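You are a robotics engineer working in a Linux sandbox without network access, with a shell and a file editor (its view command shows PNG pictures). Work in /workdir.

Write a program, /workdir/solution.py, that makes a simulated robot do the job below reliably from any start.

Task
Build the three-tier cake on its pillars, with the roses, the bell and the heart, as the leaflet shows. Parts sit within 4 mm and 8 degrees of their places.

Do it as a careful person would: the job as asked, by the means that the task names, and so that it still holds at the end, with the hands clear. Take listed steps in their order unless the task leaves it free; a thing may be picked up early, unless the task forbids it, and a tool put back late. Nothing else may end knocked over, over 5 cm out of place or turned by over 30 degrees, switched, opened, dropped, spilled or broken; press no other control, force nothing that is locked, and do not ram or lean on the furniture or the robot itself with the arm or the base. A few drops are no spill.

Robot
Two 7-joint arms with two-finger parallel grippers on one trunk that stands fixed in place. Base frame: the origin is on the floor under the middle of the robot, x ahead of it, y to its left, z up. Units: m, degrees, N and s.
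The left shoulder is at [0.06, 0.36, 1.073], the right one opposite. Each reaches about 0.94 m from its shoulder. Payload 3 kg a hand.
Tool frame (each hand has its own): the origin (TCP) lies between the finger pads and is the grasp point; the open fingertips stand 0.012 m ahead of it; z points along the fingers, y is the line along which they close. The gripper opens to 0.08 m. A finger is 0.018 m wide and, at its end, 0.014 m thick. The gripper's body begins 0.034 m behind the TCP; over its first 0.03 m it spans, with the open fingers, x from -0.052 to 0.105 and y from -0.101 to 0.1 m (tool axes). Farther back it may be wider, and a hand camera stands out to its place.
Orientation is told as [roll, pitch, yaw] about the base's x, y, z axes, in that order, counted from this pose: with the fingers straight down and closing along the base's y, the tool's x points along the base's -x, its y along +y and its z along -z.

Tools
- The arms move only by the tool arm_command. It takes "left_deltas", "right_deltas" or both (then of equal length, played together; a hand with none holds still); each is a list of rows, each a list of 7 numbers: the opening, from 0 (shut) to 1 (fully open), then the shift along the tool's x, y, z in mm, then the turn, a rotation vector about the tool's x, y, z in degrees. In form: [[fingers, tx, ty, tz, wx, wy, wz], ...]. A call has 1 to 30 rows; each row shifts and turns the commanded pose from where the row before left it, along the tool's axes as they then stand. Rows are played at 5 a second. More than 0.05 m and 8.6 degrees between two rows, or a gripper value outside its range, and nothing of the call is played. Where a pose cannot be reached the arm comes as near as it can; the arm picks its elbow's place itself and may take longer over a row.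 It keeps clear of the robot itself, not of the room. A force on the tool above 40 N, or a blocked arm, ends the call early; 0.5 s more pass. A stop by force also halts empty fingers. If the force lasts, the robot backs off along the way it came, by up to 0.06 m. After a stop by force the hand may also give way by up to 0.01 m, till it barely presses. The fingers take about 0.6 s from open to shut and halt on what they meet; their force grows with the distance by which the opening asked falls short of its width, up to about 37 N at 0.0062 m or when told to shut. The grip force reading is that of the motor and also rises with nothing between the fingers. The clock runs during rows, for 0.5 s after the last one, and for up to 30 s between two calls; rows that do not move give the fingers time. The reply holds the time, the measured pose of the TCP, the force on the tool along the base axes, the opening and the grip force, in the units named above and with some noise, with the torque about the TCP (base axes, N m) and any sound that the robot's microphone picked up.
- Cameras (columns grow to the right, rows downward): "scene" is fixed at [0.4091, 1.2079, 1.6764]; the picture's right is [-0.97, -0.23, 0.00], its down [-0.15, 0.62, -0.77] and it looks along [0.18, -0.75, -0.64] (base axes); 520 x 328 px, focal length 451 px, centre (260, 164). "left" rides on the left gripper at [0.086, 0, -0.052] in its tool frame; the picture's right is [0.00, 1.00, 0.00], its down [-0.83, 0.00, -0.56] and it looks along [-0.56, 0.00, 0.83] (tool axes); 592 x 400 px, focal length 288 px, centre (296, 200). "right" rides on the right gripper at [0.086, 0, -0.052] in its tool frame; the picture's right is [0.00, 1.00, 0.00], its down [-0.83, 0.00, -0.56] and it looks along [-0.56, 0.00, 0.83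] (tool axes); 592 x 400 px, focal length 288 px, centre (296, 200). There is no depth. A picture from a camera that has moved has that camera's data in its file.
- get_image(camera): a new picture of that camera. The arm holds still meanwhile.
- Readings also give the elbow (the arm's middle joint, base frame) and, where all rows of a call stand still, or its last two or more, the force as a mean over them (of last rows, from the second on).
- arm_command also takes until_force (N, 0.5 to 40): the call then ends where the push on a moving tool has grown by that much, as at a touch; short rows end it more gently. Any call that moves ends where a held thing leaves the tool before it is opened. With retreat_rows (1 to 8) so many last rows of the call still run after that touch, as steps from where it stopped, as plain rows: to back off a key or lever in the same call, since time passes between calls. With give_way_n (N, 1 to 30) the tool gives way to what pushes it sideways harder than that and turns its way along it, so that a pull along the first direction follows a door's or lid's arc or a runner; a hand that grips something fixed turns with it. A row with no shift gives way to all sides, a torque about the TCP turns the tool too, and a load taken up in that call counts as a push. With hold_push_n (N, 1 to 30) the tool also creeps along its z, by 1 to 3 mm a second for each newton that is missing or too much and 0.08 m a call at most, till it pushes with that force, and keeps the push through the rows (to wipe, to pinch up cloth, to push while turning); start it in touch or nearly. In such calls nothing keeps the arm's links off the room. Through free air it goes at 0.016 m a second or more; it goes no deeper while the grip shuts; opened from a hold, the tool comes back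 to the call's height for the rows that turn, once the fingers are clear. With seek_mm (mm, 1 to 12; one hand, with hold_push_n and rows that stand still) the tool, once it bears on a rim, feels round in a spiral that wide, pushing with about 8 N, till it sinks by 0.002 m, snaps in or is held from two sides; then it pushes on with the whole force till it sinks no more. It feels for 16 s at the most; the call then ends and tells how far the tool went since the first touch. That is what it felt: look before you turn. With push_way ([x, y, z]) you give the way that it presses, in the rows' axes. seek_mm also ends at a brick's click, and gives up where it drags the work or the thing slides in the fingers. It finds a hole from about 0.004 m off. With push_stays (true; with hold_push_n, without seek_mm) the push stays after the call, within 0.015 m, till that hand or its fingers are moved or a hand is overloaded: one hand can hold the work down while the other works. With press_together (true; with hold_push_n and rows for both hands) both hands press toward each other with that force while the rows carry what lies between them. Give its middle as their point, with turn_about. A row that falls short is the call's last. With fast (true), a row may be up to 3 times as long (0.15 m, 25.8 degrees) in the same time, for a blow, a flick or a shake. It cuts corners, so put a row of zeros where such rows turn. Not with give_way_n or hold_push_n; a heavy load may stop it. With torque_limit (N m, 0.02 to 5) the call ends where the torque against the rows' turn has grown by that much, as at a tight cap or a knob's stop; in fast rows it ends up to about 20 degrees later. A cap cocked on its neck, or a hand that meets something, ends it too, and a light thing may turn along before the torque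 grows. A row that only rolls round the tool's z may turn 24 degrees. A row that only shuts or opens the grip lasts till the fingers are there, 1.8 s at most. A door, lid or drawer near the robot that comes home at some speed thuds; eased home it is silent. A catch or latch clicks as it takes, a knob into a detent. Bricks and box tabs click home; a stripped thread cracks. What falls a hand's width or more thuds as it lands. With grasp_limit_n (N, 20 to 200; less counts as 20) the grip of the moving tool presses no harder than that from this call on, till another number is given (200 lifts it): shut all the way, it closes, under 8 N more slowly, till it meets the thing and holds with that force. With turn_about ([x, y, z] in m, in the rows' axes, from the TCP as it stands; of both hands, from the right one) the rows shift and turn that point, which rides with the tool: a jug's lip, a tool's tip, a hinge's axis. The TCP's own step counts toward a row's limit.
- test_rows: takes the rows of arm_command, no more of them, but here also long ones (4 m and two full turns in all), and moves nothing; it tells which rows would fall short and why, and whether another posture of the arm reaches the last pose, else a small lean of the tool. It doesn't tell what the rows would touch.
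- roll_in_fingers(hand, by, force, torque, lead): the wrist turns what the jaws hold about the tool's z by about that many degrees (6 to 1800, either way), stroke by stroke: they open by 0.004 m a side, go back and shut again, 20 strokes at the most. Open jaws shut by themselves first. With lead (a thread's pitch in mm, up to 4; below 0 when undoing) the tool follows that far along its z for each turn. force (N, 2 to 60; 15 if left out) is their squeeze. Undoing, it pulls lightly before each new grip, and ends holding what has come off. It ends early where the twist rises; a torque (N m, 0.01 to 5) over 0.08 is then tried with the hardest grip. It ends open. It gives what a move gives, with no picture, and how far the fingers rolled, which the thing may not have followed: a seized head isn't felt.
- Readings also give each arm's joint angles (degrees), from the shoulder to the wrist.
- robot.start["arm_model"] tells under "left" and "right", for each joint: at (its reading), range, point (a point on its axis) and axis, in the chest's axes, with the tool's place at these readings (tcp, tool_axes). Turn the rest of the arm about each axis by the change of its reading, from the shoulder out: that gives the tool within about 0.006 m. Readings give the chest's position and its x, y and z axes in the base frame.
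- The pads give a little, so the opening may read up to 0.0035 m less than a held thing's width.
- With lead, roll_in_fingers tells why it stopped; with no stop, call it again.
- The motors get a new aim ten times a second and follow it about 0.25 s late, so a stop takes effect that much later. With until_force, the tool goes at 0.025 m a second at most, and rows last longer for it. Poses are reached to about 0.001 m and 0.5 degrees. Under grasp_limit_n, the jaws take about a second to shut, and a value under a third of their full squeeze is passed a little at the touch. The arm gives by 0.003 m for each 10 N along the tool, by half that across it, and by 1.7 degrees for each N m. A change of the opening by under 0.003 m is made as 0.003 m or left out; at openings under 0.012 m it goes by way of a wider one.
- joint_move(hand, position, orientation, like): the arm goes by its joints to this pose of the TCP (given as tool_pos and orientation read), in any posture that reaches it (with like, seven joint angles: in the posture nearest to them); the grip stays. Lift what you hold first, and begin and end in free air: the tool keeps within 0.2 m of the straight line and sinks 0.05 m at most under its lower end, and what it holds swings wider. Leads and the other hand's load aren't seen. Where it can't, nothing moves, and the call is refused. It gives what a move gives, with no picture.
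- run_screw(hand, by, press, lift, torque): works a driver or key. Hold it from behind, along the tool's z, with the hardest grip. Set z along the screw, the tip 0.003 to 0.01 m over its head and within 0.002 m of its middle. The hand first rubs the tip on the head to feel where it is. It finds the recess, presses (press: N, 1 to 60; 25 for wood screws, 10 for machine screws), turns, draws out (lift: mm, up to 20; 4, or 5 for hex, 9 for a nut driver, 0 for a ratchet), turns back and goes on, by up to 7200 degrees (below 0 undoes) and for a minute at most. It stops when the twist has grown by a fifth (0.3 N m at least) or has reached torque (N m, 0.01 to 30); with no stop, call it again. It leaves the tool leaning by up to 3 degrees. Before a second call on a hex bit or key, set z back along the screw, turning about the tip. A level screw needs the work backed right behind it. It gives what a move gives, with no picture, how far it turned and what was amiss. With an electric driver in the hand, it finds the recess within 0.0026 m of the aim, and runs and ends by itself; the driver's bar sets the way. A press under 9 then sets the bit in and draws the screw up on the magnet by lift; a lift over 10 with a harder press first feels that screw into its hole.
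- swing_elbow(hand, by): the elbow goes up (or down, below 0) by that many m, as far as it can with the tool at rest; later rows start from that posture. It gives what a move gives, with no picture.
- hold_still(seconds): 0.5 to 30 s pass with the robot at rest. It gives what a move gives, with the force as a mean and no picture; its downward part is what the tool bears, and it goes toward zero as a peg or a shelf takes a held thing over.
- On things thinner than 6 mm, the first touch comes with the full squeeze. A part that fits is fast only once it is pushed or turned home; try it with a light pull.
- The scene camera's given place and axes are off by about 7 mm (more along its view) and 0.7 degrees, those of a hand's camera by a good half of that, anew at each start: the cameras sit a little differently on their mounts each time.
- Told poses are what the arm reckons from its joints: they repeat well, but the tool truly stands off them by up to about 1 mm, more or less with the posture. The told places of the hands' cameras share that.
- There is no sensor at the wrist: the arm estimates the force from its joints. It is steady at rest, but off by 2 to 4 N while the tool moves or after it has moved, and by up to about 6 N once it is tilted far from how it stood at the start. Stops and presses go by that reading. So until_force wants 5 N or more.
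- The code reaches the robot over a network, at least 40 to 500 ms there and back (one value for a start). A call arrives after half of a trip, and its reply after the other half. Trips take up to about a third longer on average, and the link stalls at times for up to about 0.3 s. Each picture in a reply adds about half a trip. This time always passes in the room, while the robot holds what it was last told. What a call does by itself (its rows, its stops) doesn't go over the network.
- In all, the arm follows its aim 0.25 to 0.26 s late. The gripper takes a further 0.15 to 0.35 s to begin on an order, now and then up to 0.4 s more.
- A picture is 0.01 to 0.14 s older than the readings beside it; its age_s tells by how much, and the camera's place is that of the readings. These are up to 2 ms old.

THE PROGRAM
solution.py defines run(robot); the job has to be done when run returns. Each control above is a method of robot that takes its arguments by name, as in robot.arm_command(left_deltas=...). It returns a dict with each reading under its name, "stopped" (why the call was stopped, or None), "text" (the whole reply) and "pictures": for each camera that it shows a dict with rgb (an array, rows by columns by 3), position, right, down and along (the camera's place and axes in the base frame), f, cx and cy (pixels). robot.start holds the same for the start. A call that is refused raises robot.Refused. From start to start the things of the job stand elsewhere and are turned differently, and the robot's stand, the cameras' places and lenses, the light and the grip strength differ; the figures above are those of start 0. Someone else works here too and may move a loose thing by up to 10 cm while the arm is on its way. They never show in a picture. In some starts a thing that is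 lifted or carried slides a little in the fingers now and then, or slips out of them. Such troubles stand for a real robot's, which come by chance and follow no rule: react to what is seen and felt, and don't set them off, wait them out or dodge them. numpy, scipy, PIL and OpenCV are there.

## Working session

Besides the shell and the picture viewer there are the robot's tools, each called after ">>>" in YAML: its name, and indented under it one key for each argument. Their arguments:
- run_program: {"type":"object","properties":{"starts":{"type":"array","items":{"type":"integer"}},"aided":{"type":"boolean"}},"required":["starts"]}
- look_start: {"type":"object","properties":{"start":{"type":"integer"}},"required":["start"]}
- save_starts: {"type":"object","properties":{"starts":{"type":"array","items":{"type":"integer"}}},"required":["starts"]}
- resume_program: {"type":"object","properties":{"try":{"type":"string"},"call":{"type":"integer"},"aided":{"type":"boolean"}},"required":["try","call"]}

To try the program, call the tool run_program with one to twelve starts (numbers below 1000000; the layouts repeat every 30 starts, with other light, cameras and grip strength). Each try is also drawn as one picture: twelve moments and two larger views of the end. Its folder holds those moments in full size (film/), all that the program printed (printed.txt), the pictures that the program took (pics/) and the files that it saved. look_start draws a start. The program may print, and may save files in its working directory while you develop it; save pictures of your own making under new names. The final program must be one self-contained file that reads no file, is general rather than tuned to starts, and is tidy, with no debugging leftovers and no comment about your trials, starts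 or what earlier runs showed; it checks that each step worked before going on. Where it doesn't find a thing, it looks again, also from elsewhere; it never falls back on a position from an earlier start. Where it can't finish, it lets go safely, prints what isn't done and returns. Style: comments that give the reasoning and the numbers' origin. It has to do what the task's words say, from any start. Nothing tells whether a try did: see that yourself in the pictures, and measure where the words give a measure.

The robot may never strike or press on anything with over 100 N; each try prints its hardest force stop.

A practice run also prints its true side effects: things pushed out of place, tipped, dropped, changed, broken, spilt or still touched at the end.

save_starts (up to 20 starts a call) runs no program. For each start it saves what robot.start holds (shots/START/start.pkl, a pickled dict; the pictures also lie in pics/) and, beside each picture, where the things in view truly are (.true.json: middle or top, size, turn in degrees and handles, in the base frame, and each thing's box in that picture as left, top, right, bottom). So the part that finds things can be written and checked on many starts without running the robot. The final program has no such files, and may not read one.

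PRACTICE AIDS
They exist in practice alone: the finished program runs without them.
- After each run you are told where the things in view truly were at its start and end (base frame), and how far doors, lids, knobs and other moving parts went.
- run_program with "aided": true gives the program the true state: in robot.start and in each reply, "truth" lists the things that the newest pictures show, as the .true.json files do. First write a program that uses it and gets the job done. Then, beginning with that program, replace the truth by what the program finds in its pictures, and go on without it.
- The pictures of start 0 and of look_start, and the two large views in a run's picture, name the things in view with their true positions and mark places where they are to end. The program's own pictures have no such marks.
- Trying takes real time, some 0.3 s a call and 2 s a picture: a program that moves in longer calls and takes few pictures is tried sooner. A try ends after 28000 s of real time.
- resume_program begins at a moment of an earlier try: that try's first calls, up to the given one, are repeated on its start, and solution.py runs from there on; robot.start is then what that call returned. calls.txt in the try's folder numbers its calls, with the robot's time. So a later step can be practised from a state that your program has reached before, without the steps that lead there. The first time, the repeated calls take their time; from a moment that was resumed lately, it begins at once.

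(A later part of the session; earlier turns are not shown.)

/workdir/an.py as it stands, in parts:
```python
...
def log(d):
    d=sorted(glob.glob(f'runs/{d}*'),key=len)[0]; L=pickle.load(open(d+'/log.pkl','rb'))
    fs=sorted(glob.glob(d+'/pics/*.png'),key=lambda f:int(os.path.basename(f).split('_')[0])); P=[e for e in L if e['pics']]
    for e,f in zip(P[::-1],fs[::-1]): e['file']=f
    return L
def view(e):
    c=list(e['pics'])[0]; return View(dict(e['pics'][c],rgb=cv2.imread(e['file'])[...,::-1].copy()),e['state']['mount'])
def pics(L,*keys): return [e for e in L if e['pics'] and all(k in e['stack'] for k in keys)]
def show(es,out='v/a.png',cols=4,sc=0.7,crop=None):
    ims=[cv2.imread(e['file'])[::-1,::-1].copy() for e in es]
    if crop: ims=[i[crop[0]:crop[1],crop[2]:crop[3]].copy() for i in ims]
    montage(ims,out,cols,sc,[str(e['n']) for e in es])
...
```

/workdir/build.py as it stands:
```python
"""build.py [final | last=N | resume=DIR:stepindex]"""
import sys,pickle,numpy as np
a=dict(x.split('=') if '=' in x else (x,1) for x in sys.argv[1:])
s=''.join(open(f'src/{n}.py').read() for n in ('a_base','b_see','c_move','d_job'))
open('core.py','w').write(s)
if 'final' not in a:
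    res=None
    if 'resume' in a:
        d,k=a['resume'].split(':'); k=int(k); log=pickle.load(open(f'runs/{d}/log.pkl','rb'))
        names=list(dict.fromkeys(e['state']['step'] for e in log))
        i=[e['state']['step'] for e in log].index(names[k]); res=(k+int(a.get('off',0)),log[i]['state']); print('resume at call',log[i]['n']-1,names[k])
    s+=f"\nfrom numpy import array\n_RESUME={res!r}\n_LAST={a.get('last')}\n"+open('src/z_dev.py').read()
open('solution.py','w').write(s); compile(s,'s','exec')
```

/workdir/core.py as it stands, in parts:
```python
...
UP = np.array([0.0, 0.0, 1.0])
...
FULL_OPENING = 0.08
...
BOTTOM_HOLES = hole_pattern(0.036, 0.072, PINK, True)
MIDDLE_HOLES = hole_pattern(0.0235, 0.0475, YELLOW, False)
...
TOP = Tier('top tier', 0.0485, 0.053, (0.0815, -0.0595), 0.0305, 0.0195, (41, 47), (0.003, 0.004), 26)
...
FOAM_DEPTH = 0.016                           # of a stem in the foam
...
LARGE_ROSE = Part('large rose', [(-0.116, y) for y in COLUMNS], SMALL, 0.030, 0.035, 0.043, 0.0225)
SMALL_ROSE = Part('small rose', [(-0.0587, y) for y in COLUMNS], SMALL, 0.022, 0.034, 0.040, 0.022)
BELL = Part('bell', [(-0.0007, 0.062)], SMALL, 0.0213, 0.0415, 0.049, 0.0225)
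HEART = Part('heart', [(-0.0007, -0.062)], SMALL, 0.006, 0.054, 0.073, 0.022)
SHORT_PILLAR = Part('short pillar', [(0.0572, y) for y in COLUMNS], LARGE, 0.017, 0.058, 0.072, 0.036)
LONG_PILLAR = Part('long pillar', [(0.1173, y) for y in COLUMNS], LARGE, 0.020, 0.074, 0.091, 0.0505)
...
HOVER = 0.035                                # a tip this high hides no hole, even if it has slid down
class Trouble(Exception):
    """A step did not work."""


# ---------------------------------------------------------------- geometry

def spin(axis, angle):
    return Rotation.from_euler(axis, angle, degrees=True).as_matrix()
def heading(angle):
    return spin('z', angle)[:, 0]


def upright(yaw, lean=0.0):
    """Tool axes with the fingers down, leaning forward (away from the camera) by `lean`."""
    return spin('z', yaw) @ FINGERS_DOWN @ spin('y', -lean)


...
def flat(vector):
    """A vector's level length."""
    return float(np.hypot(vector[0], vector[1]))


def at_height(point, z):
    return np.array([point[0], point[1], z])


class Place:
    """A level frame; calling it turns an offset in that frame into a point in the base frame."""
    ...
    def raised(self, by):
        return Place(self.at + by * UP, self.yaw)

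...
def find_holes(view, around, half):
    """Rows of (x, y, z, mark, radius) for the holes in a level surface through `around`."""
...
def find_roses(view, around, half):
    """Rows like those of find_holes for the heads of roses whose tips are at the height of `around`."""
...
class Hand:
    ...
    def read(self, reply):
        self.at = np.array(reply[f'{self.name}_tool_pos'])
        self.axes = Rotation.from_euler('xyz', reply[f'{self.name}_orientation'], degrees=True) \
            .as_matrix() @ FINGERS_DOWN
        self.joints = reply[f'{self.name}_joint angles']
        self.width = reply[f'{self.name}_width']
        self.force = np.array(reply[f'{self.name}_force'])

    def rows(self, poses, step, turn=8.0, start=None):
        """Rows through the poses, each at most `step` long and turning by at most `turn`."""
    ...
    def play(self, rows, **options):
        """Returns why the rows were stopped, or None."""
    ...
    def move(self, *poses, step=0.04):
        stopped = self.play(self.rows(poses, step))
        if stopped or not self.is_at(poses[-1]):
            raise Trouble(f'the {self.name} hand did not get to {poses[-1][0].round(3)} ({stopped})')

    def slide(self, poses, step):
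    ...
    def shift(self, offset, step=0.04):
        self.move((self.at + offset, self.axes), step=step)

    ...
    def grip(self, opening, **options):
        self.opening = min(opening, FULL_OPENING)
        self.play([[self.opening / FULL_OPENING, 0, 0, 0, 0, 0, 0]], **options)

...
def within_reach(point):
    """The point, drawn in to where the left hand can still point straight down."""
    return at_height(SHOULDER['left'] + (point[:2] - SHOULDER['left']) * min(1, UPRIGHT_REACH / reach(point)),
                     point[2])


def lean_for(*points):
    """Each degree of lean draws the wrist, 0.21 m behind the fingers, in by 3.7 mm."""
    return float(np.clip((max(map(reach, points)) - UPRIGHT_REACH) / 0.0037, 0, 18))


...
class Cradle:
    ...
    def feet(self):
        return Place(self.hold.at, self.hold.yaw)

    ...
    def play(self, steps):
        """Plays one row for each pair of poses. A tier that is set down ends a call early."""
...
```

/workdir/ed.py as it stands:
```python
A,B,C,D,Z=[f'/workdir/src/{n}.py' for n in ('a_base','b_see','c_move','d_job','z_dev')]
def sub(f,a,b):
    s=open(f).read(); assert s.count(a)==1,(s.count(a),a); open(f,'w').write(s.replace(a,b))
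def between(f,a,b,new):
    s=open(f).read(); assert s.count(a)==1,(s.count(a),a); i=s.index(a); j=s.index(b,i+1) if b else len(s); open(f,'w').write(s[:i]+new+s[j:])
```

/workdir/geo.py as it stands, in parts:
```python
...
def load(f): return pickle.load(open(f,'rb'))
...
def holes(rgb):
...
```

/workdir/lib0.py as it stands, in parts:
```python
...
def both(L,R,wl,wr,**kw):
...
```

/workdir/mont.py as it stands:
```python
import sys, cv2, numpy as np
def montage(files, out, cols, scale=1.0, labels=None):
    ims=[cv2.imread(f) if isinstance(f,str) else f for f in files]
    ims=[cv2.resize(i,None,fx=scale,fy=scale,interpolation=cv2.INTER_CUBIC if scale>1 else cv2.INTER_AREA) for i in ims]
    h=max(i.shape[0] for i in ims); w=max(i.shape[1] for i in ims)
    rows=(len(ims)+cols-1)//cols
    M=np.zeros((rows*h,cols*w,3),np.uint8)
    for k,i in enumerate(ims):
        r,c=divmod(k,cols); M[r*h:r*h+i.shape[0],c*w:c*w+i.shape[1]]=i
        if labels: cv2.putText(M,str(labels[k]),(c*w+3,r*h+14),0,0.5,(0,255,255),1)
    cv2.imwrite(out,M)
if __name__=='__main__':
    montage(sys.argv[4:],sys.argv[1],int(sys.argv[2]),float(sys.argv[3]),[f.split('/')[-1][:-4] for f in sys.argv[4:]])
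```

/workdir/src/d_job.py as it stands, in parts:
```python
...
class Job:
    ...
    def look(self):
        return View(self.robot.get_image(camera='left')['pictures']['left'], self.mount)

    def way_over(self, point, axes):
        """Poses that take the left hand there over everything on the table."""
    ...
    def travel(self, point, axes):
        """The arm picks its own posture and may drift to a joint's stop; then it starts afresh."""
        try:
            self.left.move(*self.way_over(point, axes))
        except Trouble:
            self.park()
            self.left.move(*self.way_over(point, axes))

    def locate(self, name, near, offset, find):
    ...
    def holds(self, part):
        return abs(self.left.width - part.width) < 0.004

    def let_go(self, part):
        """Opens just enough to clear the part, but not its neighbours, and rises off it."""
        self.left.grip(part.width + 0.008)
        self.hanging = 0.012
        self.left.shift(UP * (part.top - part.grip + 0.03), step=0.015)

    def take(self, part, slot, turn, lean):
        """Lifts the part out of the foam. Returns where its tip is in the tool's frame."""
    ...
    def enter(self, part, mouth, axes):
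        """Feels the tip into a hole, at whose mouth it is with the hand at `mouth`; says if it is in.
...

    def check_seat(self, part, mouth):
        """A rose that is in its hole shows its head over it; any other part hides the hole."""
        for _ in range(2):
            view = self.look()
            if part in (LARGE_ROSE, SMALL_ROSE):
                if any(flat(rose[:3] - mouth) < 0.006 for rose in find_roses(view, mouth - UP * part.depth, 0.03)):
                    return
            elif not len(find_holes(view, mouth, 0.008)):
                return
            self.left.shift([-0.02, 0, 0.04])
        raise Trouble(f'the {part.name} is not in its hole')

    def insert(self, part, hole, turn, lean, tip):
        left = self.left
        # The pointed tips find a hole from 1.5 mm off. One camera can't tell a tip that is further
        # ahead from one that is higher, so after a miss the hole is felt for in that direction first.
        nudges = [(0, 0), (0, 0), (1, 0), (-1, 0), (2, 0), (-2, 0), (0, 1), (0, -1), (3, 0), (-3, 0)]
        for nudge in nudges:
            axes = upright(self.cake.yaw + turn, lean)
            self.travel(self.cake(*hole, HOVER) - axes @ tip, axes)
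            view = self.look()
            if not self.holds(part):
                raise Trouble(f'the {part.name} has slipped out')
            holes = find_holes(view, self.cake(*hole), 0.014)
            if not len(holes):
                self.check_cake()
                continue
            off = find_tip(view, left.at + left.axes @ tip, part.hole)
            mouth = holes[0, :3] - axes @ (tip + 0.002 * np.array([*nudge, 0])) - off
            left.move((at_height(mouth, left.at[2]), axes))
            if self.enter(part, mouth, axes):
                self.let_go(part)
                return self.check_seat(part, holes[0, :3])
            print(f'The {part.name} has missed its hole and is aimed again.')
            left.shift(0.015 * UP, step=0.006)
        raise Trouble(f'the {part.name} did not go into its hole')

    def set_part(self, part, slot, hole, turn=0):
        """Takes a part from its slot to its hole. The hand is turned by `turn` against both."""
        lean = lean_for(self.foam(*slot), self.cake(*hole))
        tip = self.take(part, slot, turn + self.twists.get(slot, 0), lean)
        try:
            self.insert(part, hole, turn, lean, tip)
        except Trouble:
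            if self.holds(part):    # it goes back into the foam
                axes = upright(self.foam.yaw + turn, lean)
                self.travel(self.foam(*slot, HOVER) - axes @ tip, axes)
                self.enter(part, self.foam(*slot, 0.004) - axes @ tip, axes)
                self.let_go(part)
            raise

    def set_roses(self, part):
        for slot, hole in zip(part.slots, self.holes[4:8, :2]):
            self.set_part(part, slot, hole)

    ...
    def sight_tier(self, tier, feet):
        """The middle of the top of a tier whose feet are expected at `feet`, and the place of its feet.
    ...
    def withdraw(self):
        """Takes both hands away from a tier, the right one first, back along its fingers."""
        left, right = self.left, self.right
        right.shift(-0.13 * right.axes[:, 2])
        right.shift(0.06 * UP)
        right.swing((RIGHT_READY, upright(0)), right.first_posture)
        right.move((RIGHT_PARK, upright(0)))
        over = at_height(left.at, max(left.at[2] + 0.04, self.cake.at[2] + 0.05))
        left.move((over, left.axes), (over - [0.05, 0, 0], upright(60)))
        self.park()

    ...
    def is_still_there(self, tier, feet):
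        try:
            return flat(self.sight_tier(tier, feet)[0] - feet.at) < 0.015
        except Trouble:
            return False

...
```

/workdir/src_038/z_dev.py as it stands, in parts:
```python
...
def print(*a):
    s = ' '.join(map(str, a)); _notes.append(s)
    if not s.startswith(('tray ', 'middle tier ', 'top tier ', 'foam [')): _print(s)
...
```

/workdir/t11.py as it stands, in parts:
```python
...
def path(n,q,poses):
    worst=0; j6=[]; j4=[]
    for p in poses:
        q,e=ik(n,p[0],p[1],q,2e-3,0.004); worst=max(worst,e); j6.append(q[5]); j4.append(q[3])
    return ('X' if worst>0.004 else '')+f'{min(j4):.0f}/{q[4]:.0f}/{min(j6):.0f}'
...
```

```bash
cd /workdir && python3 - <<'E'
from an import *
for s in (70,71):
    L=log(f'039_start{s}')
    for e in L[-16:]:
        if e['call']!='get_image':
            print(s,e['n'],e['call'],e['stack'][:3],np.round(e.get('right_tool_pos',0),3),np.round(e.get('right_orientation',0)).astype(int),np.round(e.get('right_joint angles',0)).astype(int), np.round(e.get('left_tool_pos',0),3))
    print([l for l in open(f'runs/039_start{s}/calls.txt').read().split('\n')[-12:] if 'efus' in l])
for s in (64,66):
    L=log(f'039_start{s}')
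    for e in L[-13:]:
        print(s,e['n'],e['call'],e['stack'][:3],e.get('clock'),np.round(e.get('left_tool_pos',0),3),e.get('left_width'),(e.get('text') or '')[:0], e.get('stopped'), e.get('sound',''))
E
ls runs/039_start66; tail -n 12 runs/039_start70/calls.txt | cut -c1-250
```

```text
70 405 arm_command ['move', 'shift', 'move_tray'] [ 0.35  -0.45   1.101] [0 0 0] [ -1 -49 -14 155 -11  73  -7] [0.46  0.548 0.79 ]
70 406 arm_command ['move', 'travel', 'locate'] [ 0.35  -0.45   1.101] [0 0 0] [ -1 -49 -14 155 -11  73  -7] [0.497 0.518 1.022]
70 408 arm_command ['move', 'travel', 'locate'] [ 0.349 -0.45   1.101] [0 0 0] [ -1 -49 -14 155 -11  73  -7] [0.709 0.198 1.055]
70 410 arm_command ['move', 'travel', 'locate'] [ 0.349 -0.45   1.101] [0 0 0] [ -1 -49 -14 155 -11  73  -7] [0.619 0.347 0.886]
70 412 arm_command ['move', 'travel', 'reach_for'] [ 0.35  -0.45   1.101] [0 0 0] [ -1 -49 -14 155 -11  73  -7] [0.671 0.429 1.   ]
70 413 joint_move ['swing', 'reach_for', 'set_tier'] [ 0.35  -0.45   1.101] [0 0 0] [ -1 -49 -14 155 -11  73  -7] [0.671 0.429 0.897]
70 414 arm_command ['move', 'reach_for', 'set_tier'] [ 0.401 -0.1    1.047] [0 0 0] [ 17 -20  20 142   7  57  31] [0.671 0.429 0.897]
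70 415 joint_move ['swing', 'reach_for', 'set_tier'] [0.514 0.336 0.903] [   0   43 -165] [ 52  53  12  71 -66  40 -91] [0.671 0.429 0.896]
70 417 arm_command ['move', 'shift', 'withdraw'] [0.428 0.312 0.998] [   0   43 -165] [ 53  34  15  90 -64  44 -88] [0.671 0.429 0.896]
70 418 arm_command ['move', 'shift', 'withdraw'] [0.428 0.313 1.041] [   0   43 -165] [ 52  31  17  89 -60  47 -92] [0.671 0.429 0.896]
70 419 arm_command ['park', 'give_up'] [0.426 0.314 1.04 ] [   0   44 -165] [ 53  31  16  89 -61  47 -91] [0.482 0.3   1.1  ]
70 420 joint_move ['swing', 'park', 'give_up'] [0.425 0.313 1.039] [   0   44 -165] [ 53  31  16  89 -62  47 -91] [0.481 0.3   1.102]
[]
71 414 arm_command ['grip', 'move_tray', 'bring_tray'] [ 0.35 -0.45  1.1 ] [0 0 0] [  0 -49 -14 155 -11  73  -6] [0.472 0.569 0.76 ]
71 415 arm_command ['move', 'shift', 'move_tray'] [ 0.35 -0.45  1.1 ] [0 0 0] [  0 -49 -14 155 -11  73  -6] [0.471 0.569 0.79 ]
71 416 arm_command ['move', 'travel', 'locate'] [ 0.349 -0.45   1.1  ] [0 0 0] [  0 -49 -14 155 -11  73  -6] [0.505 0.534 1.023]
71 418 arm_command ['move', 'travel', 'locate'] [ 0.349 -0.45   1.1  ] [0 0 0] [  0 -49 -14 155 -11  73  -6] [0.711 0.224 1.056]
71 420 arm_command ['move', 'travel', 'locate'] [ 0.349 -0.45   1.1  ] [0 0 0] [  0 -49 -14 155 -11  73  -6] [0.607 0.354 0.886]
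71 422 arm_command ['move', 'travel', 'reach_for'] [ 0.349 -0.45   1.1  ] [0 0 0] [  0 -49 -14 155 -11  73  -6] [0.66  0.436 1.   ]
71 423 joint_move ['swing', 'reach_for', 'set_tier'] [ 0.349 -0.45   1.1  ] [0 0 0] [  0 -49 -14 155 -11  73  -6] [0.66  0.436 0.897]
71 424 arm_command ['move', 'reach_for', 'set_tier'] [ 0.401 -0.1    1.047] [0 0 0] [ 18 -20  19 142   7  57  32] [0.66  0.436 0.897]
71 425 joint_move ['swing', 'reach_for', 'set_tier'] [0.503 0.342 0.903] [   0   43 -164] [ 53  53  11  72 -65  39 -91] [0.66  0.436 0.897]
71 427 arm_command ['move', 'shift', 'withdraw'] [0.418 0.317 0.998] [   0   43 -164] [ 55  34  14  90 -64  44 -88] [0.66  0.435 0.897]
71 428 arm_command ['move', 'shift', 'withdraw'] [0.418 0.317 1.042] [   0   43 -164] [ 54  31  16  89 -60  47 -92] [0.66  0.436 0.897]
71 429 arm_command ['park', 'give_up'] [0.418 0.317 1.042] [   0   43 -164] [ 54  31  16  89 -60  47 -92] [0.479 0.301 1.099]
[]
64 298 arm_command ['move', 'grasp', 'take'] 480.4 [ 0.542 -0.094  0.805] 0.0397  None 
64 299 arm_command ['feel', 'grasp', 'take'] 482.3 [ 0.542 -0.093  0.779] 0.0397  None 
64 300 arm_command ['grip', 'pinch', 'grasp'] 484.1 [ 0.542 -0.093  0.779] 0.0219  None 
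64 301 arm_command ['take', 'set_part', 'set_roses'] 486.2 [ 0.541 -0.092  0.829] 0.0219  None 
64 302 get_image ['look', 'take', 'set_part'] None 0 None  None 
64 303 arm_command ['move', 'travel', 'insert'] 489.2 [0.658 0.054 1.005] 0.0  stopped in row 10 (left hand): the held thing left the tool; the commanded pose is now the measured one 
64 304 arm_command ['park', 'travel', 'insert'] 492.1 [0.48  0.3   1.099] 0.0  None 
64 305 joint_move ['swing', 'park', 'travel'] 493.1 [0.48 0.3  1.1 ] 0.0  None 
64 306 arm_command ['move', 'travel', 'insert'] 496.4 [0.734 0.15  0.965] 0.0  None 
64 307 get_image ['look', 'insert', 'set_part'] None 0 None  None 
64 308 arm_command ['grip', 'give_up'] 498.5 [0.734 0.15  0.964] 0.012  None 
64 309 arm_command ['park', 'give_up'] 502.4 [0.481 0.299 1.102] 0.012  None 
64 310 joint_move ['swing', 'park', 'give_up'] 504.0 [0.48 0.3  1.1 ] 0.012  None 
66 38 arm_command ['feel', 'grasp', 'take'] 54.8 [ 0.588 -0.012  0.786] 0.0381  None 
66 39 arm_command ['move', 'grasp', 'take'] 55.8 [ 0.587 -0.013  0.787] 0.0381  None 
66 40 arm_command ['grip', 'pinch', 'grasp'] 57.4 [ 0.587 -0.013  0.787] 0.0209  None 
66 41 arm_command ['take', 'set_part', 'g'] 59.6 [ 0.587 -0.013  0.838] 0.0209  None 
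66 42 get_image ['look', 'take', 'set_part'] None 0 None  None 
66 43 arm_command ['move', 'travel', 'insert'] 62.0 [0.631 0.063 0.925] 0.0039  stopped in row 6 (left hand): the held thing left the tool; the commanded pose is now the measured one 
66 44 arm_command ['park', 'travel', 'insert'] 65.6 [0.479 0.3   1.1  ] 0.0  None 
66 45 joint_move ['swing', 'park', 'travel'] 67.3 [0.48 0.3  1.1 ] 0.0  None 
66 46 arm_command ['move', 'travel', 'insert'] 70.1 [0.715 0.215 0.885] 0.0  None 
66 47 get_image ['look', 'insert', 'set_part'] None 0 None  None 
66 48 arm_command ['grip', 'give_up'] 71.9 [0.715 0.215 0.885] 0.012  None 
66 49 arm_command ['park', 'give_up'] 75.4 [0.479 0.299 1.1  ] 0.012  None 
66 50 joint_move ['swing', 'park', 'give_up'] 76.4 [0.48 0.3  1.1 ] 0.012  None 
calls.txt
film
film.png
log.pkl
notes.txt
pics
printed.txt
solution.py
409 711.5 s get_image
410 714.7 s arm_command
411 714.9 s get_image
412 718.6 s arm_command
413 720.8 s joint_move
414 723.4 s arm_command
415 727.2 s joint_move
416 727.5 s get_image
417 729.3 s arm_command
418 730.4 s arm_command
419 734.2 s arm_command
420 735.9 s joint_move
```

View /workdir/runs/039_start66/film.png

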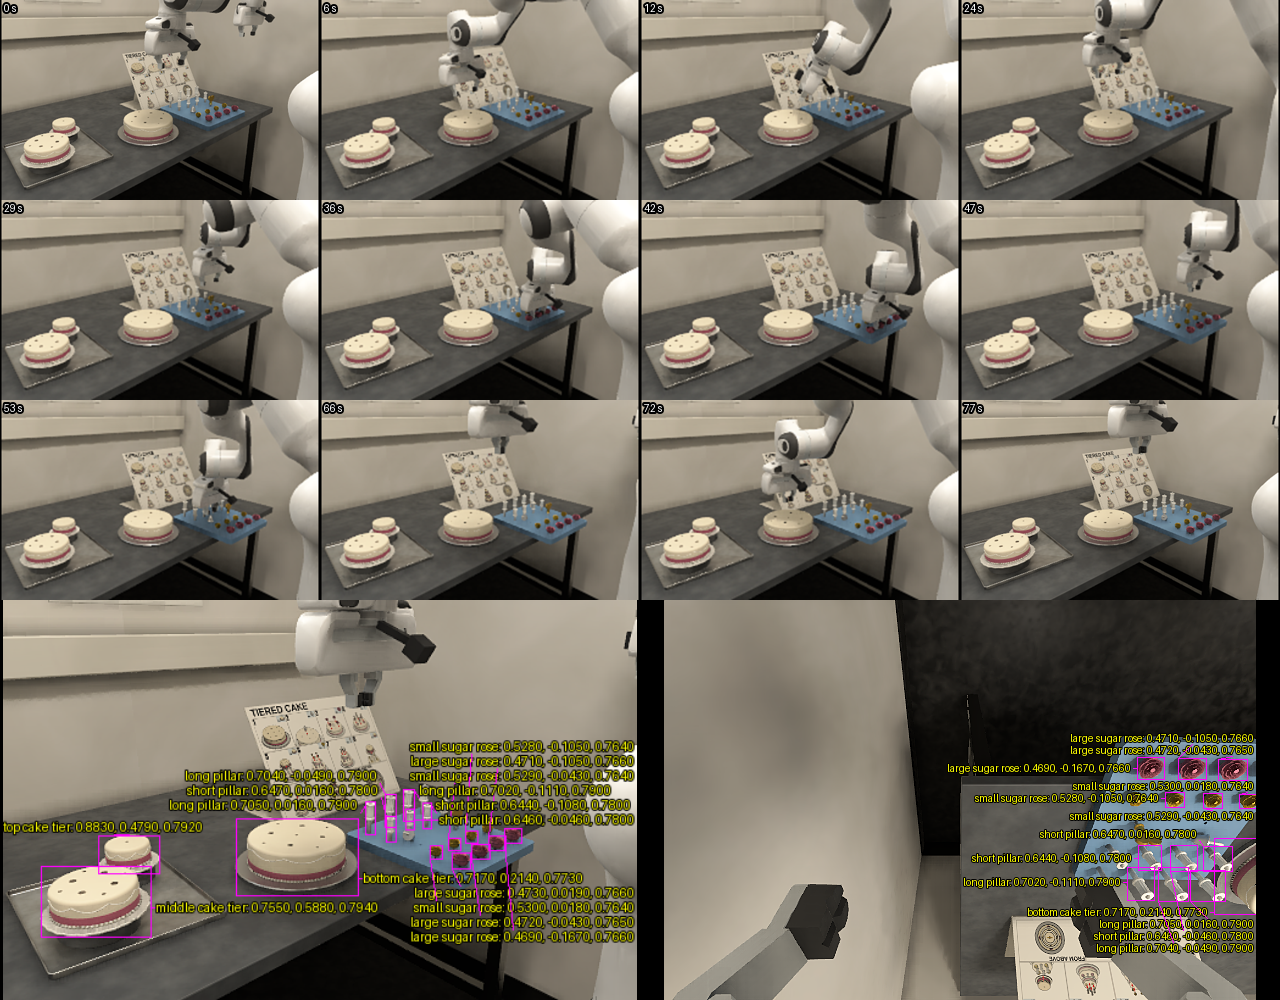

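```bash
cd /workdir && ls runs/039_start66/film runs/039_start66/pics | head -40; python3 - <<'E'
from an import *
es=[]
for s in (66,64):
    L=log(f'039_start{s}'); es+=pics(L)[-2:]
    print([e['text'] for e in L if e.get('stopped') and 'left the tool' in e['stopped']][0][:900])
for s in (70,71):
    L=log(f'039_start{s}'); es+=pics(L)[-1:]
show(es,cols=3,sc=0.8)
E
```

```text
runs/039_start66/film:
00_0s.png
01_6s.png
02_12s.png
03_24s.png
04_29s.png
05_36s.png
06_42s.png
07_47s.png
08_53s.png
09_66s.png
10_72s.png
11_77s.png

runs/039_start66/pics:
000_left.json
000_left.png
000_right.json
000_right.png
000_scene.json
000_scene.png
003_left.json
003_left.png
006_left.json
006_left.png
008_left.json
008_left.png
011_left.json
011_left.png
013_left.json
013_left.png
016_left.json
016_left.png
018_left.json
018_left.png
021_left.json
021_left.png
023_left.json
023_left.png
026_left.json
clock: 62.0
left_tool_pos: [0.6309, 0.0633, 0.9248]
left_orientation: [-0.3, -0.1, -3.1]
left_force: [-0.3, 0.3, 0.1]
left_wrist_torque: [-0.03, -0.04, 0.16]
left_width: 0.0039
left_grasp_force: 0.1
left_joint angles: [-3.1, 30.2, 33.9, 104.8, -20.9, 51.0, 37.5]
left_elbow: [0.28, 0.3261, 1.311]
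right_tool_pos: [0.3511, -0.4497, 1.1002]
right_orientation: [0.0, -0.1, 0.0]
right_force: [1.7, -0.9, -1.5]
right_wrist_torque: [0.17, 0.11, 0.17]
right_width: 0.08
right_grasp_force: 0.1
right_joint angles: [-6.0, -47.5, -9.4, 155.0, -7.3, 72.1, -10.2]
right_elbow: [-0.118, -0.3552, 1.346]
left joints allow a turn about the tool's z of: [270.0, -90.0]
chest position: [0.0002, -0.0001, 1.0728]
chest axes: [[1.0, 0.0001, 0.0], [-0.0001, 1.0, 0.0001], [0.0, -0.0001, 1.0]]
heard: thud
stopped in row 6 (left hand): the held thing left the tool; the commanded pose is now the measured one
clock: 489.2
left_tool_pos: [0.6583, 0.0539, 1.0054]
left_orientation: [0.0, 0.1, 3.4]
left_force: [-0.1, 1.0, 0.8]
left_wrist_torque: [0.13, -0.04, -0.1]
left_width: 0.0
left_grasp_force: 17.7
left_joint angles: [21.6, 25.1, 6.5, 93.8, -3.1, 61.4, 32.3]
left_elbow: [0.25, 0.275, 1.325]
right_tool_pos: [0.3506, -0.4502, 1.0996]
right_orientation: [0.0, 0.1, 0.0]
right_force: [0.1, -1.3, 0.9]
right_wrist_torque: [0.1, 0.09, -0.07]
right_width: 0.08
right_grasp_force: 0.1
right_joint angles: [-5.2, -47.5, -10.2, 155.0, -7.8, 72.3, -9.7]
right_elbow: [-0.1189, -0.358, 1.346]
left joints allow a turn about the tool's z of: [260.0, -90.0]
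chest position: [0.0001, -0.0001, 1.0732]
chest axes: [[1.0, 0.0001, 0.0], [-0.0001, 1.0, 0.0], [0.0, 0.0, 1.0]]
heard: thud
stopped in row 10 (left hand): the held thing left the tool; the commanded pose is now the measured one
```

View /workdir/v/a.png

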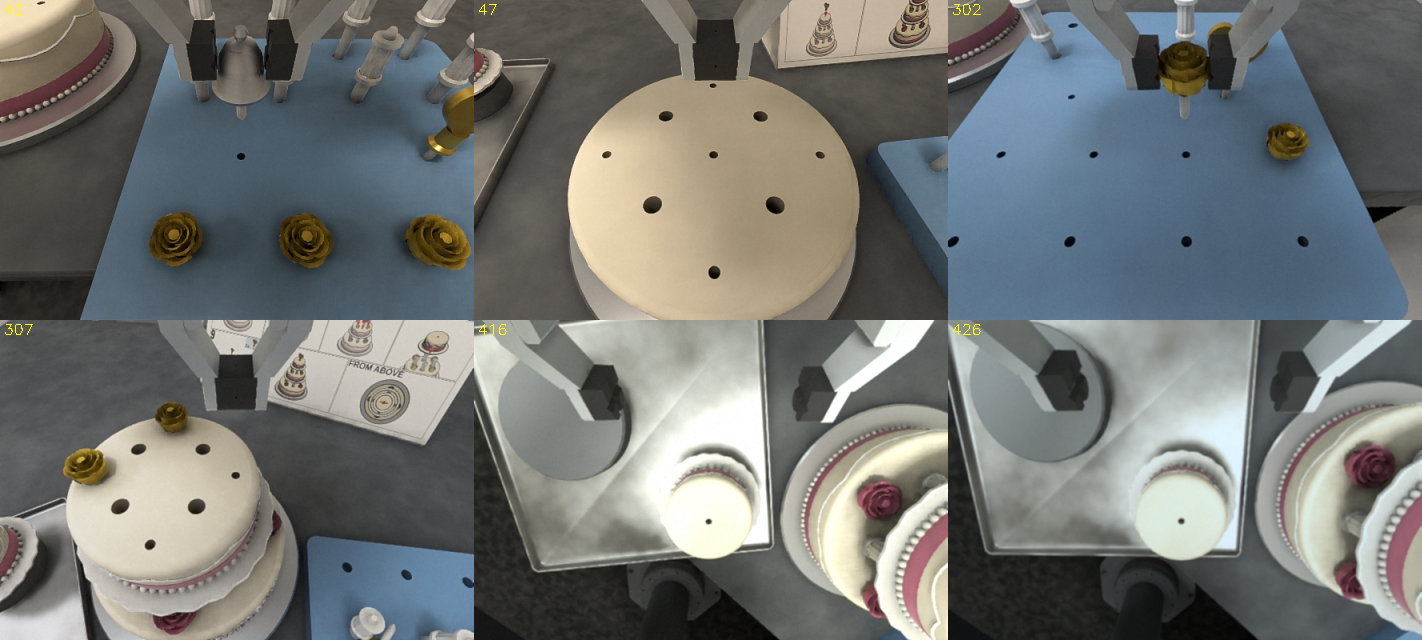

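```bash
cd /workdir && python3 - <<'E'
from an import *
import glob
for d in sorted(glob.glob('runs/03[89]_*')):
    L=log(d[5:])
    for e in pics(L,'is_still_there'):
        if not e['loc']['tier'].startswith('top'): continue
        v=view(e); h=e['cradle'][0]; feet=Place(h[0]-0.08*UP,h[1])
        H=find_holes(v,feet(z=TOP.height),0.025)
        if len(H)==1:
            top=v.at+(H[0,:3]-v.at)*0.003/H[0,4]
            print(d[5:],'r',round(H[0,4]*1000,2),'by size',round(flat(top-feet.at)*1000),'by height',round(flat(H[0,:3]-feet.at)*1000,1),'dist',round(np.linalg.norm(H[0,:3]-v.at),3))
        else: print(d[5:],'holes',len(H))
L=log('039_start70'); print([e['text'][-420:] for e in L if e['n']==418][0])
E
python3 - <<'E'
import cv2,numpy as np
a=cv2.imread('/workdir/runs/039_start66/film/11_77s.png'); b=cv2.imread('/workdir/runs/039_start64/film/'+sorted(__import__('os').listdir('/workdir/runs/039_start64/film'))[-1]); print(a.shape,b.shape)
cv2.imwrite('/workdir/v/a.png',np.hstack([cv2.resize(a[110:260,200:460],None,fx=2.6,fy=2.6,interpolation=cv2.INTER_CUBIC),cv2.resize(b[110:260,170:430],None,fx=2.6,fy=2.6,interpolation=cv2.INTER_CUBIC)]))
E
```

```text
038_start31 r 2.81 by size 5 by height 0.2 dist 0.197
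038_start32 r 2.73 by size 8 by height 1.2 dist 0.192
038_start38 r 2.9 by size 2 by height 1.1 dist 0.193
038_start48 r 2.9 by size 3 by height 0.2 dist 0.192
038_start51 r 2.87 by size 3 by height 1.0 dist 0.194
038_start52 r 2.77 by size 7 by height 0.7 dist 0.193
038_start53 r 2.64 by size 11 by height 0.5 dist 0.195
038_start54 r 2.68 by size 8 by height 0.5 dist 0.192
038_start56 r 2.81 by size 6 by height 0.4 dist 0.193
038_start57 r 2.71 by size 9 by height 0.4 dist 0.198
038_start58 r 2.9 by size 3 by height 0.2 dist 0.2
038_start59 r 2.9 by size 3 by height 0.2 dist 0.189
039_start60 r 2.63 by size 10 by height 0.3 dist 0.199
039_start61 r 2.81 by size 6 by height 0.4 dist 0.201
039_start62 r 2.58 by size 11 by height 1.0 dist 0.193
039_start63 r 2.74 by size 8 by height 0.2 dist 0.197
039_start65 r 2.86 by size 4 by height 0.3 dist 0.197
039_start67 r 2.69 by size 10 by height 0.5 dist 0.196
039_start68 r 2.89 by size 3 by height 0.2 dist 0.195
039_start69 r 2.93 by size 2 by height 0.7 dist 0.19
039_start70 r 2.55 by size 15 by height 0.5 dist 0.202
039_start71 r 2.48 by size 17 by height 0.1 dist 0.193
ce: 0.0
right_joint angles: [52.5, 31.1, 16.8, 89.0, -60.5, 47.1, -92.2]
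right_elbow: [0.1809, -0.162, 1.3031]
right hand out of reach, approached as far as the arm can: row 2 (row 2: the arm would meet the other arm; short by 0.018 m and 0.0 degrees)
right joints allow a turn about the tool's z of: [0.0, -120.0]
chest position: [0.0001, -0.0001, 1.0729]
chest axes: [[1.0, 0.0, 0.0], [0.0, 1.0, 0.0], [0.0, 0.0, 1.0]]
(400, 640, 3) (400, 640, 3)
```

View /workdir/v/a.png

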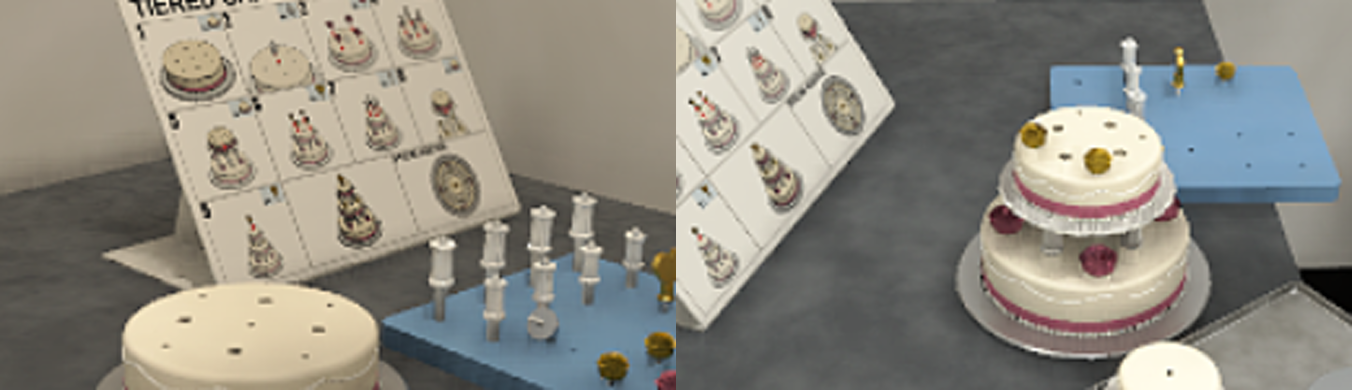

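```bash
cd /workdir && python3 - <<'E'
from ed import *
sub(D,"flat(self.sight_tier(tier, feet)[0] - feet.at) < 0.015","flat(self.sight_tier(tier, feet)[1].at - feet.at) < 0.015")
sub(D,"""        right.shift(0.06 * UP)
""","""        right.play(right.rows([(right.at + 0.06 * UP, right.axes)], 0.04))    # as far as the left arm lets it
""")
sub(A,'''    """A step did not work."""
''','''    """A step did not work."""


class Slipped(Trouble):
    """A part has left the fingers."""
''')
sub(C,"""        stopped = self.play(self.rows(poses, step))
        if stopped or""","""        stopped = self.play(self.rows(poses, step))
        if stopped and self.opening == 0 and 'left the tool' in stopped:
            raise Slipped(f'the {self.name} hand has lost its part')
        if stopped or""")
sub(D,"""            self.left.move(*self.way_over(point, axes))
        except Trouble:
""","""            self.left.move(*self.way_over(point, axes))
        except Slipped:
            raise
        except Trouble:
""")
between(D,"    def check_seat(self","    def insert(self",'''    def stands_in(self, part, mouth, depth):
        """A rose that is in its hole shows its head over it; any other part hides the hole."""
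        for _ in range(2):
            view = self.look()
            if part in (LARGE_ROSE, SMALL_ROSE):
                if any(flat(rose[:3] - mouth) < 0.006 for rose in find_roses(view, mouth - UP * depth, 0.03)):
                    return True
            elif not len(find_holes(view, mouth, 0.008)):
                return True
            self.left.shift([-0.02, 0, 0.04])
        return False

''')
sub(D,"                raise Trouble(f'the {part.name} has slipped out')","                raise Slipped(f'the {part.name} has slipped out')")
sub(D,"""                return self.check_seat(part, holes[0, :3])
""","""                if not self.stands_in(part, holes[0, :3], part.depth):
                    raise Slipped(f'the {part.name} is not in its hole')
                return
""")
between(D,"    def set_part(self","    def set_roses",'''    def has_fallen_into(self, part, mouth, depth, axes):
        self.travel(mouth + UP * (part.top - depth + 0.03), axes)
        return self.stands_in(part, mouth, depth)

    def set_part(self, part, slot, hole, turn=0):
        """Takes a part from its slot to its hole. The hand is turned by `turn` against both."""
        lean = lean_for(self.foam(*slot), self.cake(*hole))
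        for _ in range(3):
            tip = self.take(part, slot, turn + self.twists.get(slot, 0), lean)
            over_foam = upright(self.foam.yaw + turn, lean)
            try:
                return self.insert(part, hole, turn, lean, tip)
            except Slipped:
                print(f'The {part.name} has slipped out on the way and is looked for.')
            except Trouble:
                if self.holds(part):    # it goes back into the foam
                    self.travel(self.foam(*slot, HOVER) - over_foam @ tip, over_foam)
                    self.enter(part, self.foam(*slot, 0.004) - over_foam @ tip, over_foam)
                    self.let_go(part)
                raise
            self.left.grip(FULL_OPENING)
            self.hanging = 0.012
            if self.has_fallen_into(part, self.cake(*hole), part.depth, upright(self.cake.yaw + turn, lean)):
                return
            if not self.has_fallen_into(part, self.foam(*slot), FOAM_DEPTH, over_foam):
                break
        raise Trouble(f'the {part.name} has fallen')

''')
E
python3 build.py && sed -n 1,60p kin.py && cat stub.py | head -30; python3 - <<'E'
import json
t=json.load(open('/workdir/shots/0/pics/000_right.true.json')) if __import__('os').path.exists('/workdir/shots/0/pics/000_right.true.json') else None
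print(str(t)[:1500])
E
```

```text
import numpy as np,pickle
from scipy.spatial.transform import Rotation as Rot
from scipy.optimize import least_squares
from lib0 import ori,axes
M=pickle.load(open('shots/0/start.pkl','rb'))['arm_model']
CH=np.array([0,0,1.073])
def fk(n,q,pts=False):
    m=M[n]; R=np.eye(3); t=np.zeros(3); P=[]
    for a,p,qi,q0 in zip(m['axis'],m['point'],q,m['at']):
        a=np.array(a);p=np.array(p); P.append(R@p+t+CH)
        Q=Rot.from_rotvec(a/np.linalg.norm(a)*(qi-q0),degrees=True).as_matrix()
        t=t+R@(p-Q@p); R=R@Q
    A=np.array(m['tool_axes']).T
    if pts: return P
    return R@m['tcp']+t+CH,R@A
def ik(n,p,R,q0,w=1e-4,center=0):
    lo,hi=np.array(M[n]['range']).T
    def f(q):
        a,B=fk(n,q); return np.r_[(a-p)*10,Rot.from_matrix(B.T@R).as_rotvec(),w*(q-q0)/57,center*((q-(lo+hi)/2)/((hi-lo)/2))**4]
    r=least_squares(f,np.clip(q0,lo+1,hi-1),bounds=(lo,hi)); return r.x,np.linalg.norm(r.fun[:6])
def sols(n,p,R,k=25):
    lo,hi=np.array(M[n]['range']).T; out=[]; rng=np.random.default_rng(0)
    for i in range(k):
        q,e=ik(n,np.array(p),R,lo+(hi-lo)*rng.uniform(0.15,0.85,7),0,0.01)
        if e<3e-3 and not any(np.abs(q-o).max()<12 for o in out): out.append(q)
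    for q in sorted(out,key=lambda q:-min((q-lo).min(),(hi-q).min())):
        P=fk(n,q,True); print('   ',q.round().astype(int).tolist(),'margin',round(min((q-lo).min(),(hi-q).min())),'elbow',P[3].round(2),'wrist',P[4].round(2))
if __name__=='__main__':
    for s in (1,-1):
        for name,p,z,x in [('pinch',[0.52,0.55,0.776],[1,0,0],[0,s,0]),('mid',[0.65,0.2,0.87],[1,0,0],[0,s,0]),('top',[0.73,0.255,0.95],[0,-1,0],[s,0,0])]:
            print(name,s); sols('left',p,axes(z,x),14)
from core import *
import pickle
class R:
    class Refused(Exception): pass
    def __init__(s):
        s.start=pickle.load(open('shots/0/start.pkl','rb')); s.p={h:[np.array(s.start[h+'_tool_pos']),FINGERS_DOWN.copy(),0.08] for h in('left','right')}; s.rows=0
    def rep(s):
        r={'stopped':None}
        for h,(p,R_,w) in s.p.items():
            r[h+'_tool_pos']=p.tolist(); r[h+'_orientation']=Rotation.from_matrix(R_@FINGERS_DOWN).as_euler('xyz',degrees=True).tolist(); r[h+'_width']=w; r[h+'_force']=[0,0,0]
        return r
    def arm_command(s,**k):
        for h in s.p:
            rows=k.get(h+'_deltas',[]); assert len(rows)<=30
            for r in rows:
                assert np.linalg.norm(r[1:4])<=50 and np.linalg.norm(r[4:])<=8.6 and 0<=r[0]<=1,r
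                p,R_,w=s.p[h]; s.p[h]=[p+R_@r[1:4]/1000,R_@Rotation.from_rotvec(r[4:],degrees=True).as_matrix(),r[0]*0.08]; s.rows+=1
        return s.rep()
    def joint_move(s,hand,position,orientation,like):
        s.p[hand][:2]=[np.array(position),Rotation.from_euler('xyz',orientation,degrees=True).as_matrix()@FINGERS_DOWN]; return s.rep()
if __name__=='__main__':
    r=R(); j=Job(r); seat=Place([0.716,0.183,0.842],3)
    c=Cradle((j.left,j.right),MIDDLE,(-98,42),Hold(seat(z=0.0092),3,(40,40),(-0.003,-0.01),(-0.0097,-0.004),0))
    for h,a in zip(c.hands,c.aims): h.swing(a,[0]*7)
    j.sight_tier=lambda t,f:(None,Place(f.at-0.002*heading(45),0))
    j.centre(c,seat); print(j.left.at,j.right.at,r.rows); j.left.pinch(0.006)
{'time_s': 0.0, 'things': [{'name': 'bottom cake tier', 'centre': [0.716, 0.183, 0.773], 'size': [0.24, 0.24, 0.067], 'yaw': -87.0, 'tilt': 0, 'foot_top_z': [0.74, 0.807], 'box': [478, 154, 592, 282]}, {'name': 'middle cake tier', 'centre': [0.647, 0.536, 0.794], 'size': [0.156, 0.156, 0.053], 'yaw': -89.0, 'tilt': 0, 'foot_top_z': [0.768, 0.821]}, {'name': 'top cake tier', 'centre': [0.783, 0.438, 0.792], 'size': [0.106, 0.106, 0.049], 'yaw': -89.0, 'tilt': 0, 'foot_top_z': [0.768, 0.817]}, {'name': 'large sugar rose', 'centre': [0.603, -0.013, 0.766], 'size': [0.031, 0.031, 0.043], 'yaw': -89.0, 'tilt': 2, 'foot_top_z': [0.743, 0.788], 'box': [458, 159, 485, 181]}, {'name': 'small sugar rose', 'centre': [0.66, -0.011, 0.764], 'size': [0.023, 0.023, 0.04], 'yaw': -89.0, 'tilt': 0, 'foot_top_z': [0.744, 0.784], 'box': [450, 195, 468, 210]}, {'name': 'short pillar', 'centre': [0.776, -0.008, 0.78], 'size': [0.017, 0.017, 0.072], 'yaw': -89.0, 'tilt': 0, 'foot_top_z': [0.744, 0.816], 'box': [433, 248, 453, 276]}, {'name': 'long pillar', 'centre': [0.836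, -0.007, 0.789], 'size': [0.02, 0.02, 0.091], 'yaw': -89.0, 'tilt': 0, 'foot_top_z': [0.744, 0.835], 'box': [425, 271, 442, 289]}, {'name': 'large sugar rose', 'centre': [0.604, -0.075, 0.766], 'size': [0.031, 0.031, 0.043], 'yaw': -89.0, 'tilt': 2, 'foot_top_z': [0.743, 0.788], 'box': [415, 160, 440, 182]}, {'name': 'small sugar rose', 'centre': [0.661, -0.073, 0.764], 'size': [0.023, 0.023, 0.04], 'yaw': -89.0, 'tilt': 0, 'foo
```

```bash
cd /workdir && cat > src/x_drop.py <<'E'

# ======== practice: let parts fall on purpose, and look at them ========
def _drop(self, part, slot, hole, rise, rng, turn=0):
    left = self.left
    lean = lean_for(self.foam(*slot), self.cake(*hole))
    tip = self.take(part, slot, turn, lean)
    axes = upright(self.cake.yaw + turn, lean); real = self.cake; self.cake = real.raised(rise)
    try:
        rows = left.rows(self.way_over(self.cake(*hole, HOVER) - axes @ tip, axes), 0.04)
        k = int(rng.integers(0, len(rows) - 2))
        for r in rows[k:]: r[0] = min(1, (part.width + 0.02) / 0.08)
        left.play(rows[:k + 3]); left.opening = FULL_OPENING; self.hanging = 0.012
        self.dropped = left.at.copy()
        z = max(0.95, self.cake.at[2] + 0.0725)
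        for yaw in (0, 55, -55):
            self.travel(within_reach(at_height(self.dropped - 0.04 * heading(yaw), z)), upright(yaw))
            self.look()
    finally:
        self.cake = real
def _xsteps(self):
    rng = np.random.default_rng(int(self.left.at[0] * 1e5))
    def f(part, holes, rise, turn=0):
        def g():
            i = int(rng.integers(len(part.slots)))
            try: _drop(self, part, part.slots[i], holes[i], rise, rng, turn)
            except Trouble as t:
                print(part.name, t); self.left.grip(0.06); self.left.shift(0.05 * UP)
        return part.name, g
    return [('survey', self.survey), ('foam', self.draw_foam_near), f(BELL, [(0, 0)], 0), f(LARGE_ROSE, BOTTOM_HOLES[4:8, :2], 0),
            f(LONG_PILLAR, BOTTOM_HOLES[:4, :2], 0), f(SMALL_ROSE, MIDDLE_HOLES[4:8, :2], 0.0877), f(SHORT_PILLAR, MIDDLE_HOLES[:4, :2], 0.0877),
            f(HEART, [(0, 0)], 0.167, -90)]
Job.steps = _xsteps
E
python3 - <<'E'
import re
s=open('/workdir/build.py').read()
s=s.replace("if 'final' not in a:\n","if 'x' in a: s+=open(f\"src/x_{a['x']}.py\").read()\nif 'final' not in a:\n")
open('/workdir/build.py','w').write(s)
E
python3 build.py x=drop && echo ok
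```

```text
ok
```

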